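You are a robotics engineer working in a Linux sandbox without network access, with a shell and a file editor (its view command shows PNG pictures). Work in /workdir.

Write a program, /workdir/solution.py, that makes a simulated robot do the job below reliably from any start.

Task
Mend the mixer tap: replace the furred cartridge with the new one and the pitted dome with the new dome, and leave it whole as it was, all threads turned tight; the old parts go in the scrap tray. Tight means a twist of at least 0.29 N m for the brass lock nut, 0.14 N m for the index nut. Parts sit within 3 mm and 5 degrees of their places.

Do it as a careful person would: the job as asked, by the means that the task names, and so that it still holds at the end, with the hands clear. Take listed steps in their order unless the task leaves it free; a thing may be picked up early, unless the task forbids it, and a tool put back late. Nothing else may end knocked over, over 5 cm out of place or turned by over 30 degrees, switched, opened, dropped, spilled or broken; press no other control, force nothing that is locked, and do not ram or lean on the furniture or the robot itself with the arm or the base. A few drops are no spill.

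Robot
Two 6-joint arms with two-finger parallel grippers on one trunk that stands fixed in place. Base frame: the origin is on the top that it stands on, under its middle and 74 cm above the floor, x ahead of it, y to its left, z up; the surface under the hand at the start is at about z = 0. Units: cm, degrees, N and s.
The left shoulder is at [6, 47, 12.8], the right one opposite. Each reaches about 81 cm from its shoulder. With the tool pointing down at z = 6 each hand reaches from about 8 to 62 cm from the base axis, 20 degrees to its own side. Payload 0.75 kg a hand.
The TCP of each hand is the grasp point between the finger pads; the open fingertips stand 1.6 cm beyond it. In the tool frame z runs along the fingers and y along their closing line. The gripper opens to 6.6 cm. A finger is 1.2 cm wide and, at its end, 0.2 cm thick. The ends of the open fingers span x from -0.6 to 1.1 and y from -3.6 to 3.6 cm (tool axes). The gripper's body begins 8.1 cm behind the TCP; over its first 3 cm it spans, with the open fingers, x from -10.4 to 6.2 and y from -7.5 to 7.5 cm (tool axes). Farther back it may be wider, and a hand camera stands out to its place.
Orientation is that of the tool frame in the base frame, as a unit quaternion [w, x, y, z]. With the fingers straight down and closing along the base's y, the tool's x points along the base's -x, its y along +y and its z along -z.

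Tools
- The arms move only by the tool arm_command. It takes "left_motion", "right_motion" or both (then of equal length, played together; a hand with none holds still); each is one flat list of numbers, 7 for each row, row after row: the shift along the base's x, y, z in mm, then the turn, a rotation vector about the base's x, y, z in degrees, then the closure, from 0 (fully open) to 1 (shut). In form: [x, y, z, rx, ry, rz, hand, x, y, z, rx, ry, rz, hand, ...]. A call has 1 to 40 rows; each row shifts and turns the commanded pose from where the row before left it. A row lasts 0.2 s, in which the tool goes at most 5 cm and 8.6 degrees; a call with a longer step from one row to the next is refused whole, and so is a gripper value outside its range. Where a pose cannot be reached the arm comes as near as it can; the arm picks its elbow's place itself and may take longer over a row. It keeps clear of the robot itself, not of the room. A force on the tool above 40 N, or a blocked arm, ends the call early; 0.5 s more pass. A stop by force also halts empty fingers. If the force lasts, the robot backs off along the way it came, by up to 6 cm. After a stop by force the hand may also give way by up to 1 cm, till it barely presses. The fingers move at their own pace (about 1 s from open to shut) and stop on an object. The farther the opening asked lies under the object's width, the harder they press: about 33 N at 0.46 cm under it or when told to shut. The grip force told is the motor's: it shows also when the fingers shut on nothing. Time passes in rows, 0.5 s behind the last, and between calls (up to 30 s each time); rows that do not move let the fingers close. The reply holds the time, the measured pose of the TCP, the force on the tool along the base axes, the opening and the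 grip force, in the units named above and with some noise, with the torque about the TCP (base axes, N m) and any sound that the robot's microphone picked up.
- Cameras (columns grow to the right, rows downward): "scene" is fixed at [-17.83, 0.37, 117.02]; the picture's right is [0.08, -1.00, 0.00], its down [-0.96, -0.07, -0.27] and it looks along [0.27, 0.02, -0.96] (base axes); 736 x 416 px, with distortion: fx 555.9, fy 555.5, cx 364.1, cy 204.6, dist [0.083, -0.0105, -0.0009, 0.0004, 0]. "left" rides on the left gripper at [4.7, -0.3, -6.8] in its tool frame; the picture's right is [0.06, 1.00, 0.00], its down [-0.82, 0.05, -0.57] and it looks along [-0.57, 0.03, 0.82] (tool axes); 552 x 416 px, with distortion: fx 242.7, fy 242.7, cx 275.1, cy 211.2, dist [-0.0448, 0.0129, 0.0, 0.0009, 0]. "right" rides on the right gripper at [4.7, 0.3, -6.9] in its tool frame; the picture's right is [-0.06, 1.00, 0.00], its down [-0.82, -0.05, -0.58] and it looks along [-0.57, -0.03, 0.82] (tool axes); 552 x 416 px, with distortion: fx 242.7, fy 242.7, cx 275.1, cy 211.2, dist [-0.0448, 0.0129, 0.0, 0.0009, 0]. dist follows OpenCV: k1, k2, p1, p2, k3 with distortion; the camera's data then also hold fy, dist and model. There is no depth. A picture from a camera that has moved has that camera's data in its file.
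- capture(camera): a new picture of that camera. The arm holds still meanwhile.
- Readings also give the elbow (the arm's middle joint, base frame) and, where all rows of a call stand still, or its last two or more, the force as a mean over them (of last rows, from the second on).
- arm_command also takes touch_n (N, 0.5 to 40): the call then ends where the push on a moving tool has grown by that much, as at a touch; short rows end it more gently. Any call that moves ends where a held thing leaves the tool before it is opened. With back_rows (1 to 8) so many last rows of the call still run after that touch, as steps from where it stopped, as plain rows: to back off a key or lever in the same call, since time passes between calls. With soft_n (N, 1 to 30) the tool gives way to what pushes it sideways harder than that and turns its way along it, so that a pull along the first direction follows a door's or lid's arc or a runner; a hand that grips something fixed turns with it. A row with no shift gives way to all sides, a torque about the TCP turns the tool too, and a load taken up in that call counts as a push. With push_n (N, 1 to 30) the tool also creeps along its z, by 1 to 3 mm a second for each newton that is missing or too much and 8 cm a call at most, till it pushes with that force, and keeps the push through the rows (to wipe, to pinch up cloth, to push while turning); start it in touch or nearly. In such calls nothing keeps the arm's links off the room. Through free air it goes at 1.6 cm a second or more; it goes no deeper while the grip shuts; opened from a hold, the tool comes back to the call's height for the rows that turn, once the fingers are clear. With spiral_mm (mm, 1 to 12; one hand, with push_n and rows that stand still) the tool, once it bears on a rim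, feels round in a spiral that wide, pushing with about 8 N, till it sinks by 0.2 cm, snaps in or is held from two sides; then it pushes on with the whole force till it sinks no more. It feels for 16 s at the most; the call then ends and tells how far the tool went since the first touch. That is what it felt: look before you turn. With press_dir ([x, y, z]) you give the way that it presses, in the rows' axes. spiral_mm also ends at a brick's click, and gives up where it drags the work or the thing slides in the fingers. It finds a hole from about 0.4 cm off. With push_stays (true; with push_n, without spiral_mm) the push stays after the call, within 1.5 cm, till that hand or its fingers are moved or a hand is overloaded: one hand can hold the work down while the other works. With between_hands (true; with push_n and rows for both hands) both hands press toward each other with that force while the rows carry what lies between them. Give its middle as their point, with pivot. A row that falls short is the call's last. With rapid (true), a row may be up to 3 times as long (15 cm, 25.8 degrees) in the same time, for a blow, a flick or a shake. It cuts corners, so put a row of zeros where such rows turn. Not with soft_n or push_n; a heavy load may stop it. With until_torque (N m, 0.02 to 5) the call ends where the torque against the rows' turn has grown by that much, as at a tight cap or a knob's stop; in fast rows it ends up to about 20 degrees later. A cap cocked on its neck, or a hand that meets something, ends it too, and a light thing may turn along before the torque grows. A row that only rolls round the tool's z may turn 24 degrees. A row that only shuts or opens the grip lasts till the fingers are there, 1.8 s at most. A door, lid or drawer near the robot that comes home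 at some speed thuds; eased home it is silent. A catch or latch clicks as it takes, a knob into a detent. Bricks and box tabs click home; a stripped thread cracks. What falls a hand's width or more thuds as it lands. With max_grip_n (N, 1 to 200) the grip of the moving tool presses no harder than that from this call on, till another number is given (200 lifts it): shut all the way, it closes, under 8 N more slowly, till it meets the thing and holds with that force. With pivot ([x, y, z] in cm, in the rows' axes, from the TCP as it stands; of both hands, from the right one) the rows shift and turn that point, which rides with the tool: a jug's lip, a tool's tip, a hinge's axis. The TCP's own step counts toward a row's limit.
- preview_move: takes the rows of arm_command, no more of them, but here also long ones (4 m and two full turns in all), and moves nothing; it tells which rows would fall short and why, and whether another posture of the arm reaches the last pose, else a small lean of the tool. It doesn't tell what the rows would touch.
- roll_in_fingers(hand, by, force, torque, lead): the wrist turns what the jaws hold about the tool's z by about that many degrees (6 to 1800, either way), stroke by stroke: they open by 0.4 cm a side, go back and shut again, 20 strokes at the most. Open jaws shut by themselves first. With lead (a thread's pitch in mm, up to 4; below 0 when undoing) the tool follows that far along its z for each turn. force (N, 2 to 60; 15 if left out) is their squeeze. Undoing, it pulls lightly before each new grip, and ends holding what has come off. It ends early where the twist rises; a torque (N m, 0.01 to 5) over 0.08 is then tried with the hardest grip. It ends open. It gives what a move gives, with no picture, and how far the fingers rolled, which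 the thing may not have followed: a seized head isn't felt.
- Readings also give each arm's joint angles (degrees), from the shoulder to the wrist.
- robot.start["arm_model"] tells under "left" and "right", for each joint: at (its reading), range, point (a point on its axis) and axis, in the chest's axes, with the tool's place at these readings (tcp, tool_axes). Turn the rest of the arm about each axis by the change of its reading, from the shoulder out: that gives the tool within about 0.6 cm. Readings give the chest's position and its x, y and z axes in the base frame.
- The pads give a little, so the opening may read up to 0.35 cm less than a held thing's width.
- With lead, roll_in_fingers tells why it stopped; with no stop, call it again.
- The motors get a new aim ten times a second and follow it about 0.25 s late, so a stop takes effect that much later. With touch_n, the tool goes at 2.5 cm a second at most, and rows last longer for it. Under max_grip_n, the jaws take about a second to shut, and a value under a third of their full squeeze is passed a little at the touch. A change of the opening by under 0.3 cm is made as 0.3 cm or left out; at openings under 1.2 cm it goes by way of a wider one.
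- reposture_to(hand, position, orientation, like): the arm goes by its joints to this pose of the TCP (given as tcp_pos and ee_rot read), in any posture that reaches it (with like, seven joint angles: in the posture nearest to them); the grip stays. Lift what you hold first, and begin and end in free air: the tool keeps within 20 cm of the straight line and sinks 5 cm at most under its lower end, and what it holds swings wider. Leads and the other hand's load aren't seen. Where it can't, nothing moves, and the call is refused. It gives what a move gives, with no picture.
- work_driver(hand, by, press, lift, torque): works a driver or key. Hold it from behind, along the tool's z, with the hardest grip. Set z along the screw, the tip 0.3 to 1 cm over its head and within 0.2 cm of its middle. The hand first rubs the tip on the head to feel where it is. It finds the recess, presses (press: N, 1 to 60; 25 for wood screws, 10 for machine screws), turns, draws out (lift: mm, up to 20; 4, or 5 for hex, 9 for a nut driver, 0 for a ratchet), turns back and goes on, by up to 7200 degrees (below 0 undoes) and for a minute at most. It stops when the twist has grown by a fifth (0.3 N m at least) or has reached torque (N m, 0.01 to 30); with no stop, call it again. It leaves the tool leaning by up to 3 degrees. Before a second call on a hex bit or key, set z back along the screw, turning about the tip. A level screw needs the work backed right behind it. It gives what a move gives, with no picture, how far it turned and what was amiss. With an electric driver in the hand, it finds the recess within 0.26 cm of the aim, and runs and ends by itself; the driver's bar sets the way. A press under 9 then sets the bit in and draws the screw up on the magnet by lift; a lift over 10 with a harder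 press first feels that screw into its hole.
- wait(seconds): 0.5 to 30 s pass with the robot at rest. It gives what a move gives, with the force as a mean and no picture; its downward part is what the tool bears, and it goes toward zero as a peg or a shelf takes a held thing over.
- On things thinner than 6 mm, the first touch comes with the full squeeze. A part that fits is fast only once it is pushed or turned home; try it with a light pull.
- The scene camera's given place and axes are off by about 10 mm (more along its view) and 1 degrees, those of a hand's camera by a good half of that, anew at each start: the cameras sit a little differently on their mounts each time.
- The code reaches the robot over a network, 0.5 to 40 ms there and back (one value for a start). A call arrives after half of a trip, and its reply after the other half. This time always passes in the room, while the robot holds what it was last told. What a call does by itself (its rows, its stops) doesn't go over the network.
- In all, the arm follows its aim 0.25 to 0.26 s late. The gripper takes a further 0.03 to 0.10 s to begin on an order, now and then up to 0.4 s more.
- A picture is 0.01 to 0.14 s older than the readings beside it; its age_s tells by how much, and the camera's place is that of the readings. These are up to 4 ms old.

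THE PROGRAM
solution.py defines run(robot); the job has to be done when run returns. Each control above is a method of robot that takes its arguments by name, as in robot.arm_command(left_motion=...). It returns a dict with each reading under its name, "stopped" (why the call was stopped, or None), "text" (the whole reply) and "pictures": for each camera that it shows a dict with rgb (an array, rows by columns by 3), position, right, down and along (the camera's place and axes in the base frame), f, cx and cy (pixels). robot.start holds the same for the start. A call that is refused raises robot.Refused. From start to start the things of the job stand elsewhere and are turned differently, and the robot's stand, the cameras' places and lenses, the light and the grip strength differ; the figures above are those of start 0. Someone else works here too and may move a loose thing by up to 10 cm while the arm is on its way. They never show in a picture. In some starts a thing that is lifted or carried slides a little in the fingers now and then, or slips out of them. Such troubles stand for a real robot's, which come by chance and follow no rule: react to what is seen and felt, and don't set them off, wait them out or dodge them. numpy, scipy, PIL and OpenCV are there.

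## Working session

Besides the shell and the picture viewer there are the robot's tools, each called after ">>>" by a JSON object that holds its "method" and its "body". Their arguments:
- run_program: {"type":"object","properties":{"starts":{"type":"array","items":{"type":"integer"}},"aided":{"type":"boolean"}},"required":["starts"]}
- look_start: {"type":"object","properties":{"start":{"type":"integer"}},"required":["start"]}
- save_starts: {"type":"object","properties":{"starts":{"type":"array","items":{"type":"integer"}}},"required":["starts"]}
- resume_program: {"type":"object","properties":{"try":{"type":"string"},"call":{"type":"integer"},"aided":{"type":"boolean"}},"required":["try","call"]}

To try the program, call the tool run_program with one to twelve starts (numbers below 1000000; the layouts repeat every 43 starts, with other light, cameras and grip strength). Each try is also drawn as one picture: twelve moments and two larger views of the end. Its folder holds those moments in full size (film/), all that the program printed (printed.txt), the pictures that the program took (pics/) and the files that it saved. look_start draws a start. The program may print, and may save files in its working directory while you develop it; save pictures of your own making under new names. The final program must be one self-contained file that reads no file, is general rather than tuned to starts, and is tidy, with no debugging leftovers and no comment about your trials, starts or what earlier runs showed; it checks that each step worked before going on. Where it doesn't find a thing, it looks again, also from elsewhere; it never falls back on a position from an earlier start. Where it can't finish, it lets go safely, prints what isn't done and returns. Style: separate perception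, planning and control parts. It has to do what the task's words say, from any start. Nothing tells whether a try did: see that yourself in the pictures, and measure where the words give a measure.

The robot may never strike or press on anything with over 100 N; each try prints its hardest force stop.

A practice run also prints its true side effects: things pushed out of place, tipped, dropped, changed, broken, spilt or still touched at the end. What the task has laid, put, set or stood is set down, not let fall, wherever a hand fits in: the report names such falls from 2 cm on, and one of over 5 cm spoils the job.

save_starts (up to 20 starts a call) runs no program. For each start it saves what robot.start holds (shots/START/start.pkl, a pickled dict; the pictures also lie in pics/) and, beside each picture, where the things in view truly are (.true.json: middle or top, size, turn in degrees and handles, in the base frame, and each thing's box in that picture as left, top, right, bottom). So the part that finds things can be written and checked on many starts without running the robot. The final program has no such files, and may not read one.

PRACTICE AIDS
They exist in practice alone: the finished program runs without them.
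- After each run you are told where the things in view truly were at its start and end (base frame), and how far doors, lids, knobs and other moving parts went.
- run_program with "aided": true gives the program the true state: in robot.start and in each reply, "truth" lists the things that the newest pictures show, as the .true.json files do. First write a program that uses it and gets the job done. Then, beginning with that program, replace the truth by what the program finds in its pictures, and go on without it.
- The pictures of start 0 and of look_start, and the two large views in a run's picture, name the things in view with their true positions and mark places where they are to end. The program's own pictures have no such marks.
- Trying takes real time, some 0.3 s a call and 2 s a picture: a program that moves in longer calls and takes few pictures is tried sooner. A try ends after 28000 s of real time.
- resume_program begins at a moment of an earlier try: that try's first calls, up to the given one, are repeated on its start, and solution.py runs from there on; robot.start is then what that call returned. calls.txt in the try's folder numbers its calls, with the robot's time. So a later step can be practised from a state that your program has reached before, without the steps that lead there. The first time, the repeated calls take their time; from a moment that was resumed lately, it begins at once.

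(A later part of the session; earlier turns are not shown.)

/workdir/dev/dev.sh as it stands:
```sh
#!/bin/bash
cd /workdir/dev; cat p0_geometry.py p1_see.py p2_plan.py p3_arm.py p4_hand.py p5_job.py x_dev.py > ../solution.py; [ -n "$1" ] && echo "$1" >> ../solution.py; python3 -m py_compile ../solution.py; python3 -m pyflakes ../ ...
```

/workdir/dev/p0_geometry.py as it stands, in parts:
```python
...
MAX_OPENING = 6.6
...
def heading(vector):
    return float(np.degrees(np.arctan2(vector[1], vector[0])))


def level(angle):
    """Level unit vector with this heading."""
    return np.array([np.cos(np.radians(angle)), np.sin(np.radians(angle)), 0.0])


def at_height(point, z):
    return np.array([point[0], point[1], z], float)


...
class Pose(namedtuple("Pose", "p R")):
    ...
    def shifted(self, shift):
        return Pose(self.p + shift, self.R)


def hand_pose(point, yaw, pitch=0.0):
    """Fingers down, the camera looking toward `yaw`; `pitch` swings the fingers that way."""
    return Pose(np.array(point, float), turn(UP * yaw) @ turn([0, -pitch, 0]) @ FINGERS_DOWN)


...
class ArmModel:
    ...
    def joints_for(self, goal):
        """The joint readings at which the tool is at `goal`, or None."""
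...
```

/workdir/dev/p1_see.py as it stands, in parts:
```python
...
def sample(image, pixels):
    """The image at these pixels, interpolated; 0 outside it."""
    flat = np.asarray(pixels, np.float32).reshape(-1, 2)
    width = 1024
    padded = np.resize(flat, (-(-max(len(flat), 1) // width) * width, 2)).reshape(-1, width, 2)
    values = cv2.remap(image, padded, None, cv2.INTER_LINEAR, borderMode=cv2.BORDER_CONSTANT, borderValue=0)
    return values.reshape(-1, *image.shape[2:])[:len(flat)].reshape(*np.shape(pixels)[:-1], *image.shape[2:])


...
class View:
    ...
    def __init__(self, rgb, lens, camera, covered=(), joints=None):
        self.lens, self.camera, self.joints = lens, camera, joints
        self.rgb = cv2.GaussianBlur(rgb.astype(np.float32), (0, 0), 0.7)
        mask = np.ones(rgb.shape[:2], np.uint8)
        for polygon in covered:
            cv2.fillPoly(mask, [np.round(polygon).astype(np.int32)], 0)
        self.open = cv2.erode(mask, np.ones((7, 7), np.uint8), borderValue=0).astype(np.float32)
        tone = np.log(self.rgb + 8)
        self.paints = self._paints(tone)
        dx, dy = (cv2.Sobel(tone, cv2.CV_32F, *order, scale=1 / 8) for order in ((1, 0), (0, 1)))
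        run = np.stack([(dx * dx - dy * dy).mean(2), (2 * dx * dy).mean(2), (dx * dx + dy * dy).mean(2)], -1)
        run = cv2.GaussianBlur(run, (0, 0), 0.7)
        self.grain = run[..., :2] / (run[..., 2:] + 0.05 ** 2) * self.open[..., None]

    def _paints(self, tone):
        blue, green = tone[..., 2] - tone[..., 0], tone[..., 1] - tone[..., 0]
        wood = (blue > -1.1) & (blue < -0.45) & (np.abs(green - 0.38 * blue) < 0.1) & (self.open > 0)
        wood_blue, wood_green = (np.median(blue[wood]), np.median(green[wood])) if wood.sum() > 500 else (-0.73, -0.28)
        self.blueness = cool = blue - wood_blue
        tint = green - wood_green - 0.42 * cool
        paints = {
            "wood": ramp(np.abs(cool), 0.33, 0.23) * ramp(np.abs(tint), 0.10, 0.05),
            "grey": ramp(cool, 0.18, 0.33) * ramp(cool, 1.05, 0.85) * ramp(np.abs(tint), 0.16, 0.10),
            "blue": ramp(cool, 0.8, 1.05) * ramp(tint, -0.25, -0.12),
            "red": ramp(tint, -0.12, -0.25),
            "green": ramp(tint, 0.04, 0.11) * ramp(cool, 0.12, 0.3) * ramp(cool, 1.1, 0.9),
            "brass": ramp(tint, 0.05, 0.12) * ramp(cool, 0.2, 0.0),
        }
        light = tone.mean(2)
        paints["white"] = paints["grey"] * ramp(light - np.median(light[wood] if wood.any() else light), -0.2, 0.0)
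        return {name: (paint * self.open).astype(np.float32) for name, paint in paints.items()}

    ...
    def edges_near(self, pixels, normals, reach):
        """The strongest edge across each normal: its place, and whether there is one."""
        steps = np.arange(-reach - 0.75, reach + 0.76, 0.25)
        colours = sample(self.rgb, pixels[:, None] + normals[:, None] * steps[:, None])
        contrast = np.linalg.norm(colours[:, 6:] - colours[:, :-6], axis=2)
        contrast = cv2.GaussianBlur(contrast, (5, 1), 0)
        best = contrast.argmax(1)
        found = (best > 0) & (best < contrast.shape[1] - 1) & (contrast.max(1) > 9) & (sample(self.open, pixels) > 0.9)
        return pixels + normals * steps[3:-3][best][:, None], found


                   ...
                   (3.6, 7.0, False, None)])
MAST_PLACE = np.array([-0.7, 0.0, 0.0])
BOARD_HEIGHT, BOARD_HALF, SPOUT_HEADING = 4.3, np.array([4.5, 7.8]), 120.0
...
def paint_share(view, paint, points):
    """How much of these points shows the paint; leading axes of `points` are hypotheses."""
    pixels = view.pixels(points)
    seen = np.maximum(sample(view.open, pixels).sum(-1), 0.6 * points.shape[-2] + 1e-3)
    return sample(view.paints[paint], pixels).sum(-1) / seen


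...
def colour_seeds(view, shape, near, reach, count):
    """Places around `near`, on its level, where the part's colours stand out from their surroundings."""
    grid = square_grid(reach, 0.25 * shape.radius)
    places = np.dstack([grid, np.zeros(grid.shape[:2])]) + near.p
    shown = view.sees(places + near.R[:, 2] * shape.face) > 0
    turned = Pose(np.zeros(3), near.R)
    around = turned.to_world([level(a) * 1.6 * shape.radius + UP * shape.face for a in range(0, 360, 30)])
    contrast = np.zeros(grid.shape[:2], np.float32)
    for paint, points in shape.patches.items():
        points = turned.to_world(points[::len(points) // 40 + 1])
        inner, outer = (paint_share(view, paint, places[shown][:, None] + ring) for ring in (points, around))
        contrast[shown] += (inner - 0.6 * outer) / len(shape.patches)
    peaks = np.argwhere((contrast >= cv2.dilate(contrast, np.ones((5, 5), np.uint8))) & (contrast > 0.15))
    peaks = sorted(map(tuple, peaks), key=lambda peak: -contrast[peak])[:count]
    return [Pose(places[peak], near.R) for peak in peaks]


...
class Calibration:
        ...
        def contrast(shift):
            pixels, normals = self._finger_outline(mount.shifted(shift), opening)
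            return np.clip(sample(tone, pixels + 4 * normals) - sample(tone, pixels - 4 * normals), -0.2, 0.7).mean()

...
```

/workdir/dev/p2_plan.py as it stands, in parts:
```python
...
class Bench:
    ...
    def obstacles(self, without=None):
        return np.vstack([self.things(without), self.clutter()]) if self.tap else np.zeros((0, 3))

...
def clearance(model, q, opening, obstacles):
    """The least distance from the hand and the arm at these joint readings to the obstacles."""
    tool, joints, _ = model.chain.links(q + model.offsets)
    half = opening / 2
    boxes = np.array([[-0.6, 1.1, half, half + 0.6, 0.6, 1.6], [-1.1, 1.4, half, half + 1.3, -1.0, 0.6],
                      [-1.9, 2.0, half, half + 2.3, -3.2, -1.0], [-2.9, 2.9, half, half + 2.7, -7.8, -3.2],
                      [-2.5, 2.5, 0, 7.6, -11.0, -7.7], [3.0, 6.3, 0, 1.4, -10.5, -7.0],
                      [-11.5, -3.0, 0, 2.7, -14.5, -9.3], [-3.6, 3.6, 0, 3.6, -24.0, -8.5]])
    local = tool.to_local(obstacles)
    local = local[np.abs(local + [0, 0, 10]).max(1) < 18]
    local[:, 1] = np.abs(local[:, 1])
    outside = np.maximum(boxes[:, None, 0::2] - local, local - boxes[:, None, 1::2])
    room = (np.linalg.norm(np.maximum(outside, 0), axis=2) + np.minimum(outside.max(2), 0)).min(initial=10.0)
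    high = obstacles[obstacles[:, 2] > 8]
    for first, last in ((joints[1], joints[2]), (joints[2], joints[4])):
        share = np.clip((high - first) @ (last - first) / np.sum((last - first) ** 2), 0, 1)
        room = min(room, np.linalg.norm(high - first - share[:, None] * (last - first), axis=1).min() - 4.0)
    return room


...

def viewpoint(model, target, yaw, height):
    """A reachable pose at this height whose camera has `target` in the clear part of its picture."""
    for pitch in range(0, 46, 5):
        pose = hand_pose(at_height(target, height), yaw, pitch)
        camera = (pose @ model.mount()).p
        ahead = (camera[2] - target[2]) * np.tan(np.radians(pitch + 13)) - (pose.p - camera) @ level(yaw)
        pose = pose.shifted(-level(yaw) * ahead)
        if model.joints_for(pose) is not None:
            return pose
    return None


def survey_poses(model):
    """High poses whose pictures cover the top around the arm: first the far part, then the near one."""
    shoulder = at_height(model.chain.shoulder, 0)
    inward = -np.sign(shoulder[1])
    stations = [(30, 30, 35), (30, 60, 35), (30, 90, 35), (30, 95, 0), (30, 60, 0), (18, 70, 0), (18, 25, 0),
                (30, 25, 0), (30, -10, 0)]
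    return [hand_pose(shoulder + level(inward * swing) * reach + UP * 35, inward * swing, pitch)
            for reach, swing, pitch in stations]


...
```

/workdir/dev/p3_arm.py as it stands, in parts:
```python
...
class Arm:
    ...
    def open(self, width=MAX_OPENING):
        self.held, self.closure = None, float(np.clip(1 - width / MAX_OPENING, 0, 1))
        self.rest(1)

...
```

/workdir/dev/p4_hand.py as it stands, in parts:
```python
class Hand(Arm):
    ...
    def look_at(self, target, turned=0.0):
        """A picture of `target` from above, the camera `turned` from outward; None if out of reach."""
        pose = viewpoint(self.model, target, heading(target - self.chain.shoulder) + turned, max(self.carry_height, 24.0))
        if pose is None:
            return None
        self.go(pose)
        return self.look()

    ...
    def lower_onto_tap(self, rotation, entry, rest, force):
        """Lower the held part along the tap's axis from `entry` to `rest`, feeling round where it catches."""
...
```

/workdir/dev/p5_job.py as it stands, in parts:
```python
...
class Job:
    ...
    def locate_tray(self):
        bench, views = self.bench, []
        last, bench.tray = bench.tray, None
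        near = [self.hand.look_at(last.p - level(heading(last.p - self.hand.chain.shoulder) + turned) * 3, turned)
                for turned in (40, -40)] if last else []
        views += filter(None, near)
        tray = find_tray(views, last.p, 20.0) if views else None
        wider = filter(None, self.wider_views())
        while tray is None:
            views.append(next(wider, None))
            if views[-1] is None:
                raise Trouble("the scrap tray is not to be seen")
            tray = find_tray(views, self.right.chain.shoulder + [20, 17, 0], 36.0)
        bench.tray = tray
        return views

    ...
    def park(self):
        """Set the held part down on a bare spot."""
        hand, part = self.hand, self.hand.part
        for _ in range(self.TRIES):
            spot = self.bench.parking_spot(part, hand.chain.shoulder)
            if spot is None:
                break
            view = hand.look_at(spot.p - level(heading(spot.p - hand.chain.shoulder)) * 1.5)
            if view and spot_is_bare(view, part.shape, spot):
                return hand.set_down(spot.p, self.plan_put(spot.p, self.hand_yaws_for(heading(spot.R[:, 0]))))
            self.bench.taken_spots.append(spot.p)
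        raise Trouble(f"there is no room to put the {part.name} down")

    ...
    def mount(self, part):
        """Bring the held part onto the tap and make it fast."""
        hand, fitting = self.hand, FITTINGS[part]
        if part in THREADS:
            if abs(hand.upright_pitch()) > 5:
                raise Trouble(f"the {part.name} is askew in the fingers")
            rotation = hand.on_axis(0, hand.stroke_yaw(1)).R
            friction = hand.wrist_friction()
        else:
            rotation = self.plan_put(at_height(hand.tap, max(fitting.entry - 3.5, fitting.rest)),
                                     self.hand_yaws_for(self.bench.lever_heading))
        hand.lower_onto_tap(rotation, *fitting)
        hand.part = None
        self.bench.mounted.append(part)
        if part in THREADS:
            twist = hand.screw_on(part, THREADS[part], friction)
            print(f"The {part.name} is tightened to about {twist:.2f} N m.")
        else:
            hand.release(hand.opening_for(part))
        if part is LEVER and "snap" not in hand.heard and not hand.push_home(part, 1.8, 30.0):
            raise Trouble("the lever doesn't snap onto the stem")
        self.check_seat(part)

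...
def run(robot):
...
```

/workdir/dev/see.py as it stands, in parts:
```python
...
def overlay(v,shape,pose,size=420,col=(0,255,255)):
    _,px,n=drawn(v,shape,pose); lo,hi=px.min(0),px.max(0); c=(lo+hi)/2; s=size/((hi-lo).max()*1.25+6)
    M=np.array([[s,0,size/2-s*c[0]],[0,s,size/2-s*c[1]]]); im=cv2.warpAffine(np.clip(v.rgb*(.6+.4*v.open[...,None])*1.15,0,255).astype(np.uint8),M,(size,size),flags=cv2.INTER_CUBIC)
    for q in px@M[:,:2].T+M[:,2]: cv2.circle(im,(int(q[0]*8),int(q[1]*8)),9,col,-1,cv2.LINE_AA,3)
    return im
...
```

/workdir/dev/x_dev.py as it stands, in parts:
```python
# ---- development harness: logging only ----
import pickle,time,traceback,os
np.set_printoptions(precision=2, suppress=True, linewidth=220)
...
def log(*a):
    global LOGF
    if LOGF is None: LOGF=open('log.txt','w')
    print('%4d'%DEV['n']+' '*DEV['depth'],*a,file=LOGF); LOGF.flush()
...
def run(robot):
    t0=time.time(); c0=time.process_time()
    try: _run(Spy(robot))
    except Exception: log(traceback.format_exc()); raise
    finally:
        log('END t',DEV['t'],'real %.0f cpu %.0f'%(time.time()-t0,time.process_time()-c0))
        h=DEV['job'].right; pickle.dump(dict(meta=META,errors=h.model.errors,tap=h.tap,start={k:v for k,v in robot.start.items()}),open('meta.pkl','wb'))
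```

```bash
cd /workdir/dev && python3 - <<'E'
s=open('p1_see.py').read()
s=s.replace('''    """The image at these pixels, interpolated; 0 outside it."""''','''    """The image at these pixels, interpolated; 0 outside it. An image of bytes reads from 0 to 1."""''')
s=s.replace('''    return values.reshape(-1, *image.shape[2:])[:len(flat)].reshape(*np.shape(pixels)[:-1], *image.shape[2:])
''','''    values = values.reshape(-1, *image.shape[2:])[:len(flat)].reshape(*np.shape(pixels)[:-1], *image.shape[2:])
    return values / np.float32(255) if image.dtype == np.uint8 else values
''')
s=s.replace('''        self.rgb = cv2.GaussianBlur(rgb.astype(np.float32), (0, 0), 0.7)
        mask = np.ones(rgb.shape[:2], np.uint8)''','''        self.rgb = cv2.GaussianBlur(np.ascontiguousarray(rgb, np.uint8), (0, 0), 0.7)
        mask = np.full(rgb.shape[:2], 255, np.uint8)''')
s=s.replace('''borderValue=0).astype(np.float32)
        tone = np.log(self.rgb + 8)''','''borderValue=0)
        tone = np.log(self.rgb + np.float32(8))''')
s=s.replace("(run[..., 2:] + 0.05 ** 2) * self.open[..., None]","(run[..., 2:] + 0.05 ** 2) * (self.open[..., None] > 0)")
s=s.replace("(paint * self.open).astype(np.float32)","(paint * self.open).astype(np.uint8)")
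s=s.replace("(contrast.max(1) > 9)","(contrast.max(1) > 0.035)")
s=s.replace('''        inner, outer = (paint_share(view, paint, places[shown][:, None] + ring) for ring in (points, around))
        contrast[shown] += (inner - 0.6 * outer) / len(shape.patches)''','''        scores = [paint_share(view, paint, some + points) - 0.6 * paint_share(view, paint, some + around)
                  for some in np.array_split(places[shown][:, None], shown.sum() // 2000 + 1)]
        contrast[shown] += np.concatenate(scores) / len(shape.patches)''')
s=s.replace("MAST_PLACE = np.array([-0.7, 0.0, 0.0])","MAST_PLACE = np.array([-0.2, 0.0, 0.0])")
open('p1_see.py','w').write(s)
s=open('see.py').read()
s=s.replace("v.rgb*(.6+.4*v.open[...,None])*1.15","v.rgb*(.6+.4/255*v.open[...,None])*1.15")
open('see.py','w').write(s)
s=open('x_dev.py').read()
s=s.replace("'real %.0f cpu %.0f'%(time.time()-t0,time.process_time()-c0)","'real %.0f cpu %.0f mem %.0f'%(time.time()-t0,time.process_time()-c0,resource.getrusage(resource.RUSAGE_SELF).ru_maxrss/1024)").replace("import pickle,time,traceback,os","import pickle,time,traceback,os,resource")
open('x_dev.py','w').write(s)
s=open('p5_job.py').read()
s=s.replace('''        hand.lower_onto_tap(rotation, *fitting)
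''','''        hand.heard = []
        hand.lower_onto_tap(rotation, *fitting)
''')
open('p5_job.py','w').write(s)
E
./dev.sh
```

```text
(no output)
```

>>> {"method": "run_program", "body": {"starts": [0], "aided": true}}

```text
start 0: the program ran to its end; ended at 311 s after 259 calls; force stops 0; side effects: mixer lever is still touched; picture: runs/028_start0/film.png
truly, at the start (base frame, cm): new cartridge middle [7.4, -9.0, 5.0], turned -125.0 degrees; new dome middle [33.2, -14.1, 2.2], turned -94.0 degrees; tap lever middle [17.3, -2.0, 19.0], turned -150.0 degrees; index nut middle [19.0, -5.0, 20.5], turned -150.0 degrees; pitted dome middle [19.0, -5.0, 15.1], turned -150.0 degrees; mixer scrap top [26.5, -38.0, 0.4], turned -91.0 degrees; tap leaflet middle [41.9, 30.2, 13.3], turned -86.0 degrees; scrap tray middle [26.5, -38.0, 1.3], turned -91.0 degrees; large float middle [0.0, -29.0, 1.3], turned -79.0 degrees
truly, at the end (base frame, cm): new cartridge middle [7.4, -9.0, 5.0], turned -125.0 degrees; new dome middle [33.2, -14.1, 2.2], turned -94.0 degrees; tap lever middle [9.6, -71.5, 24.2], turned 8.0 degrees; index nut middle [15.8, -23.8, 0.8], turned -48.0 degrees; furred cartridge middle [19.0, -5.0, 15.6], turned -150.0 degrees; pitted dome middle [19.0, -5.0, 15.1], turned -150.0 degrees; mixer scrap top [26.5, -38.0, 0.4], turned -91.0 degrees; small float middle [-8.0, -65.0, 1.1], turned -7.0 degrees; tap leaflet middle [41.9, 30.2, 13.3], turned -86.0 degrees; scrap tray middle [26.5, -38.0, 1.3], turned -91.0 degrees
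There is no room to put the lever down; trying again.
Stopped: there is no room to put the lever down. Not done: taking off the lever, scrapping the pitted dome, taking off the lock nut, scrapping the furred cartridge, fitting the new cartridge, tightening the lock nut, fitting the new dome, fitting the lever, tightening the index nut.
The hand could not be brought clear: there is no room to put the lever down.
```

```bash
cd /workdir/dev && ./L | sed -n '12,$p' | cut -c1-250; ./M 12 4 0.7
```

```text
  66   fit_tap [., ., .] index nut 19.70 1.50 9 -> None [3, 3, 3, 3, 3, 3, 3, 4, 4, 3] q 31 [-0.03  0.19  0.04 -4.53 -0.65  4.52  0.42  0.48 -0.7  -0.15  0.45  0.51] [20.4  -5.68 -1.29]
  66   fit_tap [., ., .] index nut 19.70 0.80 3 -> None [3, 3, 3, 3, 3, 3, 3, 4, 4, 3] q 31 [-0.03  0.2   0.03 -4.53 -0.66  4.51  0.42  0.48 -0.69 -0.15  0.44  0.51] [20.41 -5.67 -1.3 ]
  66  swing 1.86 -> None
  66 TAP [19.06 -5.23  0.  ]/1 true [19. -5.  0.] lever 120.2 tray [ 26.52 -38.13   0.  ]/90 [26.5, -38.0, 1.3] [('new cartridge', array([ 7.56, -9.09, -0.05]), [7.4, -9.0, 5.0]), ('new dome', array([ 33.28, -14.39,  -0.03]), [33.2, -14.1, 2.2])]
  66 > remove index nut .
  66  > detach index nut
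  66   > grip index nut [19.06 -5.23 19.7 ]/120 [19.06 -5.23 21.7 ]/y-47/t0
  71       find 21 index nut [[19.06 -5.24 19.6 ]/120 s0.64]
  71    measure index nut [19.06 -5.23 19.7 ]/120 3.00 0.80 -> [19.06 -5.24 19.6 ]/120 TRUE [19.  -5.  19.7] tilt 0 err [-0.   -0.01 -0.1 ]
  79    slide [19.06 -5.24 21.6 ]/y-47/t0 4.00 -> -0.07 p [19.1  -5.18 21.52] F [3.  4.8 3.7]
  81    close 30.00 -> 2.23
  81   > unscrew index nut [0.08, 5.00, 0.14]
  97    close 30.00 -> 2.27
 109    close 30.00 -> 2.27
 120    close 30.00 -> 2.27
 128    close 30.00 -> 2.27
 144    close 30.00 -> 2.27
 160    close 30.00 -> 2.27
 166   inspect -> None index nut hold [-0.06 -0.02  2.14] pitch 0.6 s0.63 TRUE [19.  -4.7 21.2] tilt 1 err [-0.05  0.01 -0.11]
 166  > park
 172   > set_down [ 16. -24.   0.] .
 176    inspect -> None index nut hold [-0.02 -0.02  2.07] pitch 0.7 s0.74 TRUE [ 15.8 -23.5   3.7] tilt 0 err [ 0.1  -0.06 -0.08]
 184    slide [ 15.96 -24.02   1.07]/y60/t1 3.00 -> 0.91 p [ 15.93 -23.99   1.98] F [-1.9 -1.6 11. ]
 189       find 25 index nut [[ 15.95 -24.06  -0.07]/-132 s0.62]
 189    measure index nut [ 15.97 -23.97   0.  ]/-132 2.00 0.80 -> [ 15.95 -24.06  -0.07]/-132 TRUE [ 15.8 -23.8   0. ] tilt 0 err [ 0.09 -0.03 -0.07]
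 189 > remove lever .
 189  > detach lever
 189   > grip lever [19.06 -5.23 17.3 ]/120 [19.06 -5.23 19.3 ]/y-240/t0
 196       find 26 lever [[19.04 -5.18 17.15]/119 s0.53]
 196    measure lever [19.06 -5.23 17.3 ]/120 3.00 0.80 -> [19.04 -5.18 17.15]/119 TRUE [19.02 -4.99 17.3 ] tilt 0 err [-0.05  0.04 -0.15]
 203    slide [19.04 -5.18 19.15]/y-240/t0 4.00 -> 0.00 p [19.01 -5.17 19.16] F [4.  7.3 3.4]
 204    close 30.00 -> 4.32
 208   TEXT arm_command ['heard: pop']
 209   slide [18.97 -5.11 20.52]/y-240/t0 30.00 -> -0.05 p [19.04 -5.01 20.57] F [-2.3 -4.4 -4.4]
 212   inspect -> None lever hold [ 0.16 -0.02  1.72] pitch 0.3 s0.53 TRUE [19.12 -4.89 21.4 ] tilt 0 err [-0.01  0.07 -0.02]
 212  > park
 229   !! TROUBLE in park there is no room to put the lever down p [ 27.27 -52.89  24.24] w 4.32
 229  > free_hand
 229   > park
 244    !! TROUBLE in park there is no room to put the lever down p [ 33.65 -59.5   24.17] w 4.32
 244 > free_hand
 244  > park
 259   !! TROUBLE in park there is no room to put the lever down p [  9.47 -68.62  24.06] w 4.32
 259 END t 310.6 real 297 cpu 17 mem 230
```

View /workdir/view/b.png

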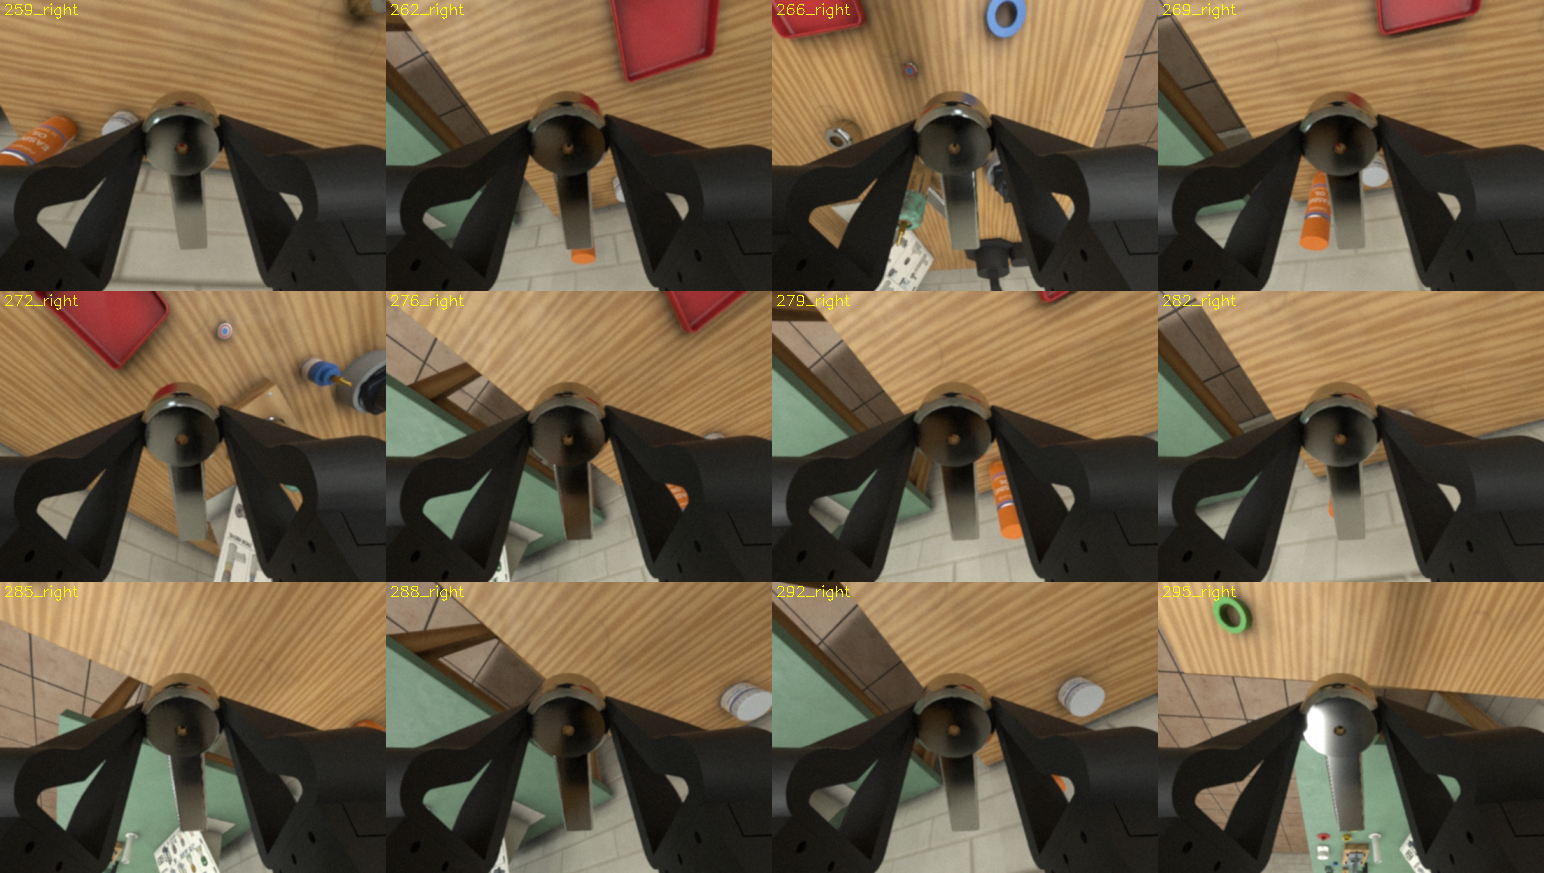

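```bash
cd /workdir/dev && python3 - <<'E'
s=open('p2_plan.py').read()
a=s.index('def viewpoint('); b=s.index('def survey_poses(')
s=s[:a]+'''def viewpoint(model, obstacles, target, yaw, height, aside):
    """A free pose at this height or above whose camera sees `target` over the fingers, `aside` cm off the middle."""
    sides = sorted({aside, -aside}, key=lambda side: np.linalg.norm(target + level(yaw + 90) * side - model.chain.shoulder))
    for extra, pitch, side in itertools.product((0, 5, 10), range(0, 46, 5), sides):
        pose = hand_pose(at_height(target, height + extra), yaw, pitch)
        camera = (pose @ model.mount()).p
        ahead = (camera[2] - target[2]) * np.tan(np.radians(pitch + 13)) - (pose.p - camera) @ level(yaw)
        pose = pose.shifted(level(yaw + 90) * side - level(yaw) * ahead)
        q = model.joints_for(pose)
        if q is not None and np.linalg.norm((pose.p - model.chain.shoulder)[:2]) > 14 \\
                and clearance(model, q, MAX_OPENING, obstacles) > 2:
            return pose
    return None


'''+s[b:]
s=s.replace("    high = obstacles[obstacles[:, 2] > 8]\n","    high = obstacles[obstacles[:, 2] > 8]\n")
s=s.replace("axis=1).min() - 4.0)","axis=1).min(initial=14.0) - 4.0)")
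open('p2_plan.py','w').write(s)
s=open('p4_hand.py').read()
s=s.replace('''        pose = viewpoint(self.model, target, heading(target - self.chain.shoulder) + turned, max(self.carry_height, 24.0))
''','''        pose = viewpoint(self.model, self.bench.obstacles(), target, heading(target - self.chain.shoulder) + turned,
                         max(self.carry_height, 24.0), 14.0 if self.part else 0.0)
''')
open('p4_hand.py','w').write(s)
s=open('p5_job.py').read()
s=s.replace("hand.look_at(spot.p - level(heading(spot.p - hand.chain.shoulder)) * 1.5)","hand.look_at(spot.p)")
s=s.replace('''self.hand.look_at(last.p - level(heading(last.p - self.hand.chain.shoulder) + turned) * 3, turned)
                for turned in (40, -40)]''','''self.hand.look_at(last.p, turned) for turned in (30, -30)]''')
open('p5_job.py','w').write(s)
E
./dev.sh
```

```text
(no output)
```

>>> {"method": "run_program", "body": {"starts": [0,8,12,30], "aided": true}}

```text
start 0: the program ran to its end; ended at 1284 s after 1188 calls; force stops 0; side effects: none; picture: runs/029_start0/film.png
truly, at the start (base frame, cm): new cartridge middle [7.4, -9.0, 5.0], turned -125.0 degrees; new dome middle [33.2, -14.1, 2.2], turned -94.0 degrees; tap lever middle [17.3, -2.0, 19.0], turned -150.0 degrees; index nut middle [19.0, -5.0, 20.5], turned -150.0 degrees; pitted dome middle [19.0, -5.0, 15.1], turned -150.0 degrees; mixer scrap top [26.5, -38.0, 0.4], turned -91.0 degrees; tap leaflet middle [41.9, 30.2, 13.3], turned -86.0 degrees; scrap tray middle [26.5, -38.0, 1.3], turned -91.0 degrees; large float middle [0.0, -29.0, 1.3], turned -79.0 degrees
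truly, at the end (base frame, cm): new dome middle [19.0, -4.9, 15.1], turned -94.0 degrees; tap lever middle [17.3, -2.0, 19.0], turned -150.0 degrees; index nut middle [19.0, -5.0, 20.5], turned 65.0 degrees; furred cartridge middle [23.5, -34.8, 5.4], turned -174.0 degrees; pitted dome middle [28.6, -40.2, 2.6], turned -178.0 degrees; mixer scrap top [26.5, -38.0, 0.4], turned -91.0 degrees; tap leaflet middle [41.9, 30.2, 13.3], turned -86.0 degrees; scrap tray middle [26.5, -38.0, 1.3], turned -91.0 degrees; easing oil cap middle [61.0, -63.0, 15.2], turned -103.0 degrees; tap grease lid middle [59.0, -50.0, 4.2], turned -86.0 degrees; tap grease tub middle [59.0, -50.0, 2.4], turned -86.0 degrees
The index nut doesn't come off its thread; trying again.
The part left the fingers; trying again.
The lock nut is tightened to about 0.52 N m.
The lever doesn't sit in its place; trying again.
The index nut is tightened to about 0.24 N m.
The tap is mended.

start 8: the program ran to its end; ended at 1742 s after 1687 calls; force stops 0; side effects: none; picture: runs/029_start8/film.png
truly, at the start (base frame, cm): new cartridge middle [27.8, -16.5, 5.0], turned 59.0 degrees; new dome middle [16.4, -16.8, 2.2], turned -107.0 degrees; tap lever middle [22.3, -2.0, 19.0], turned -150.0 degrees; index nut middle [24.0, -5.0, 20.5], turned -150.0 degrees; pitted dome middle [24.0, -5.0, 15.1], turned -150.0 degrees; mixer scrap top [32.2, -35.4, 0.4], turned -73.0 degrees; tap leaflet middle [48.2, 34.5, 13.3], turned -86.0 degrees; scrap tray middle [32.2, -35.4, 1.3], turned -73.0 degrees; large float middle [5.0, -29.0, 1.3], turned -79.0 degrees
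truly, at the end (base frame, cm): new cartridge middle [40.1, -49.1, 5.0], turned -32.0 degrees; new dome middle [16.4, -16.8, 2.2], turned -107.0 degrees; brass lock nut middle [50.0, -38.0, 1.7], turned 156.0 degrees; tap lever middle [49.0, -25.5, 1.7], turned 117.0 degrees; index nut middle [40.0, -17.9, 0.8], turned -61.0 degrees; furred cartridge middle [28.4, -33.0, 5.4], turned 175.0 degrees; pitted dome middle [35.1, -36.4, 2.6], turned -156.0 degrees; mixer scrap top [32.2, -35.4, 0.4], turned -73.0 degrees; tap leaflet middle [48.2, 34.5, 13.3], turned -86.0 degrees; scrap tray middle [32.2, -35.4, 1.3], turned -73.0 degrees; easing oil cap middle [66.0, -63.0, 15.2], turned -103.0 degrees
The new cartridge doesn't go onto the tap; trying again.
The new cartridge doesn't go onto the tap; trying again.
The new cartridge doesn't go onto the tap; trying again.
The new cartridge doesn't go onto the tap; trying again.
Stopped: the new cartridge doesn't go onto the tap. Not done: fitting the new cartridge, tightening the lock nut, fitting the new dome, fitting the lever, tightening the index nut.

start 12: the program ran to its end; ended at 1170 s after 1064 calls; force stops 1, the hardest at 46 N; side effects: none; picture: runs/029_start12/film.png
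truly, at the start (base frame, cm): new cartridge middle [19.9, -21.7, 5.0], turned -28.0 degrees; new dome middle [41.1, -22.1, 2.2], turned 114.0 degrees; tap lever middle [27.3, -2.0, 19.0], turned -150.0 degrees; index nut middle [29.0, -5.0, 20.5], turned -150.0 degrees; pitted dome middle [29.0, -5.0, 15.1], turned -150.0 degrees; mixer scrap top [24.1, -38.1, 0.4], turned -68.0 degrees; scrap tray middle [24.1, -38.1, 1.3], turned -68.0 degrees; large float middle [10.0, -29.0, 1.3], turned -79.0 degrees; tap leaflet middle [50.6, 15.5, 13.3], turned -88.0 degrees
truly, at the end (base frame, cm): new dome middle [29.0, -5.0, 15.1], turned 142.0 degrees; tap lever middle [27.2, -2.1, 19.0], turned -149.0 degrees; index nut middle [29.0, -5.0, 20.5], turned -96.0 degrees; furred cartridge middle [26.0, -33.9, 5.4], turned -153.0 degrees; pitted dome middle [23.1, -40.9, 2.6], turned -152.0 degrees; mixer scrap top [24.1, -38.1, 0.4], turned -68.0 degrees; scrap tray middle [24.1, -38.1, 1.3], turned -68.0 degrees; large float middle [10.0, -29.0, 1.3], turned -79.0 degrees; tap leaflet middle [50.6, 15.5, 13.3], turned -88.0 degrees
The part left the fingers; trying again.
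The lock nut is not where it was; trying again.
The lock nut is tightened to about 0.59 N m.
The index nut is tightened to about 0.24 N m.
The tap is mended.

start 30: the program ran to its end; ended at 245 s after 193 calls; force stops 0; side effects: none; picture: runs/029_start30/film.png
truly, at the start (base frame, cm): new cartridge middle [19.9, -14.3, 5.0], turned 93.0 degrees; new dome middle [5.6, -13.8, 2.2], turned 48.0 degrees; tap lever middle [22.3, -2.0, 19.0], turned -150.0 degrees; index nut middle [24.0, -5.0, 20.5], turned -150.0 degrees; pitted dome middle [24.0, -5.0, 15.1], turned -150.0 degrees; mixer scrap top [37.9, -22.0, 0.4], turned 127.0 degrees; tap leaflet middle [39.1, 26.1, 13.3], turned -89.0 degrees; scrap tray middle [37.9, -22.0, 1.3], turned 127.0 degrees; large float middle [5.0, -29.0, 1.3], turned -79.0 degrees
truly, at the end (base frame, cm): new cartridge middle [19.9, -14.3, 5.0], turned 93.0 degrees; new dome middle [5.6, -13.8, 2.2], turned 48.0 degrees; tap lever middle [22.3, -2.0, 19.0], turned -150.0 degrees; index nut middle [17.9, 0.0, 1.2], turned -137.0 degrees; pitted dome middle [24.0, -5.0, 15.1], turned -150.0 degrees; mixer scrap top [37.9, -22.0, 0.4], turned 127.0 degrees; tap leaflet middle [39.1, 26.1, 13.3], turned -89.0 degrees; scrap tray middle [37.9, -22.0, 1.3], turned 127.0 degrees; easing oil cap middle [66.0, -63.0, 15.2], turned -103.0 degrees
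The fingers don't hold the index nut; trying again.
The index nut is not where it was; trying again.
The index nut is not where it was; trying again.
The index nut is not where it was; trying again.
Stopped: the index nut is not where it was. Not done: taking off the index nut, taking off the lever, scrapping the pitted dome, taking off the lock nut, scrapping the furred cartridge, fitting the new cartridge, tightening the lock nut, fitting the new dome, fitting the lever, tightening the index nut.
```

```bash
cd /workdir/dev && sed -n '14,$p' ../runs/029_start30/log.txt | cut -c1-230 | head -60
```

```text
  67 TAP [24.02 -5.    0.  ]/-0 true [24. -5.  0.] lever 119.7 tray [ 37.77 -21.99   0.  ]/127 [37.9, -22.0, 1.3] [('new cartridge', array([ 19.94, -14.28,  -0.05]), [19.9, -14.3, 5.0]), ('new dome', array([  5.68, -13.78,  -0.01]
  67 > remove index nut .
  67  > detach index nut
  67   > grip index nut [24.02 -5.   19.7 ]/120 [24.02 -5.   21.7 ]/y-53/t0
  72       find 21 index nut [[24.05 -5.   19.65]/120 s0.64, [20.81 -6.31 19.6 ]/120 s0.00, [25.58 -8.58 19.81]/120 s0.00]
  72    measure index nut [24.02 -5.   19.7 ]/120 3.00 0.80 -> [24.05 -5.   19.65]/120 TRUE [24.  -5.  19.7] tilt 0 err [ 0.03  0.   -0.05]
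  77    slide [24.05 -5.   21.65]/y-53/t0 4.00 -> -0.33 p [24.31 -4.83 21.32] F [4.3 8.5 4. ]
  82    close 30.00 -> 2.30
  82   > unscrew index nut [0.08, 5.00, 0.14]
  94    close 30.00 -> 2.28
 103    close 30.00 -> 2.28
 117    close 30.00 -> 2.28
 125    close 30.00 -> 2.25
 138    close 30.00 -> 2.28
 146    close 30.00 -> 2.25
 152    TEXT arm_command ['heard: thud, thud']
 158    close 30.00 -> 0.30
 158    !! TROUBLE in unscrew the fingers don't hold the index nut p [23.97 -4.88 21.96] w 0.3
 158  > free_hand
 162  > detach index nut
 162   > grip index nut [24.02 -5.   19.7 ]/120 [24.02 -5.   21.7 ]/y-53/t0
 166       find 22 index nut [[25.35 -8.41 19.65]/120 s0.00, [25.51 -8.79 19.78]/120 s0.00, [25.35 -8.4  19.65]/120 s0.00]
 166    measure index nut [24.02 -5.   19.7 ]/120 3.00 0.80 -> None
 166    !! TROUBLE in grip the index nut is not where it was p [23.99 -4.89 25.26] w 4.0
 166  > free_hand
 169  > detach index nut
 169   > grip index nut [24.02 -5.   19.7 ]/120 [24.02 -5.   21.7 ]/y-53/t0
 173       find 23 index nut [[25.28 -8.27 19.82]/120 s0.00, [25.08 -7.83 19.95]/120 s0.00, [25.07 -7.81 19.94]/120 s0.00]
 173    measure index nut [24.02 -5.   19.7 ]/120 3.00 0.80 -> None
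 173    !! TROUBLE in grip the index nut is not where it was p [23.97 -4.82 25.26] w 4.0
 173  > free_hand
 176  > detach index nut
 176   > grip index nut [24.02 -5.   19.7 ]/120 [24.02 -5.   21.7 ]/y-53/t0
 180       find 24 index nut [[25.25 -8.35 19.73]/120 s0.00, [25.33 -8.3  19.74]/120 s0.00, [27.19 -6.43 19.74]/120 s0.00]
 180    measure index nut [24.02 -5.   19.7 ]/120 3.00 0.80 -> None
 180    !! TROUBLE in grip the index nut is not where it was p [23.93 -4.72 25.29] w 4.0
 180  > free_hand
 183  > detach index nut
 183   > grip index nut [24.02 -5.   19.7 ]/120 [24.02 -5.   21.7 ]/y-53/t0
 188       find 25 index nut [[25.38 -8.43 19.55]/120 s0.00, [25.1  -7.82 19.86]/120 s0.00, [25.08 -7.84 19.73]/120 s0.00]
 188    measure index nut [24.02 -5.   19.7 ]/120 3.00 0.80 -> None
 188    !! TROUBLE in grip the index nut is not where it was p [24.03 -4.94 25.24] w 4.0
 188 > free_hand
 193 END t 244.7 real 231 cpu 16 mem 230
```

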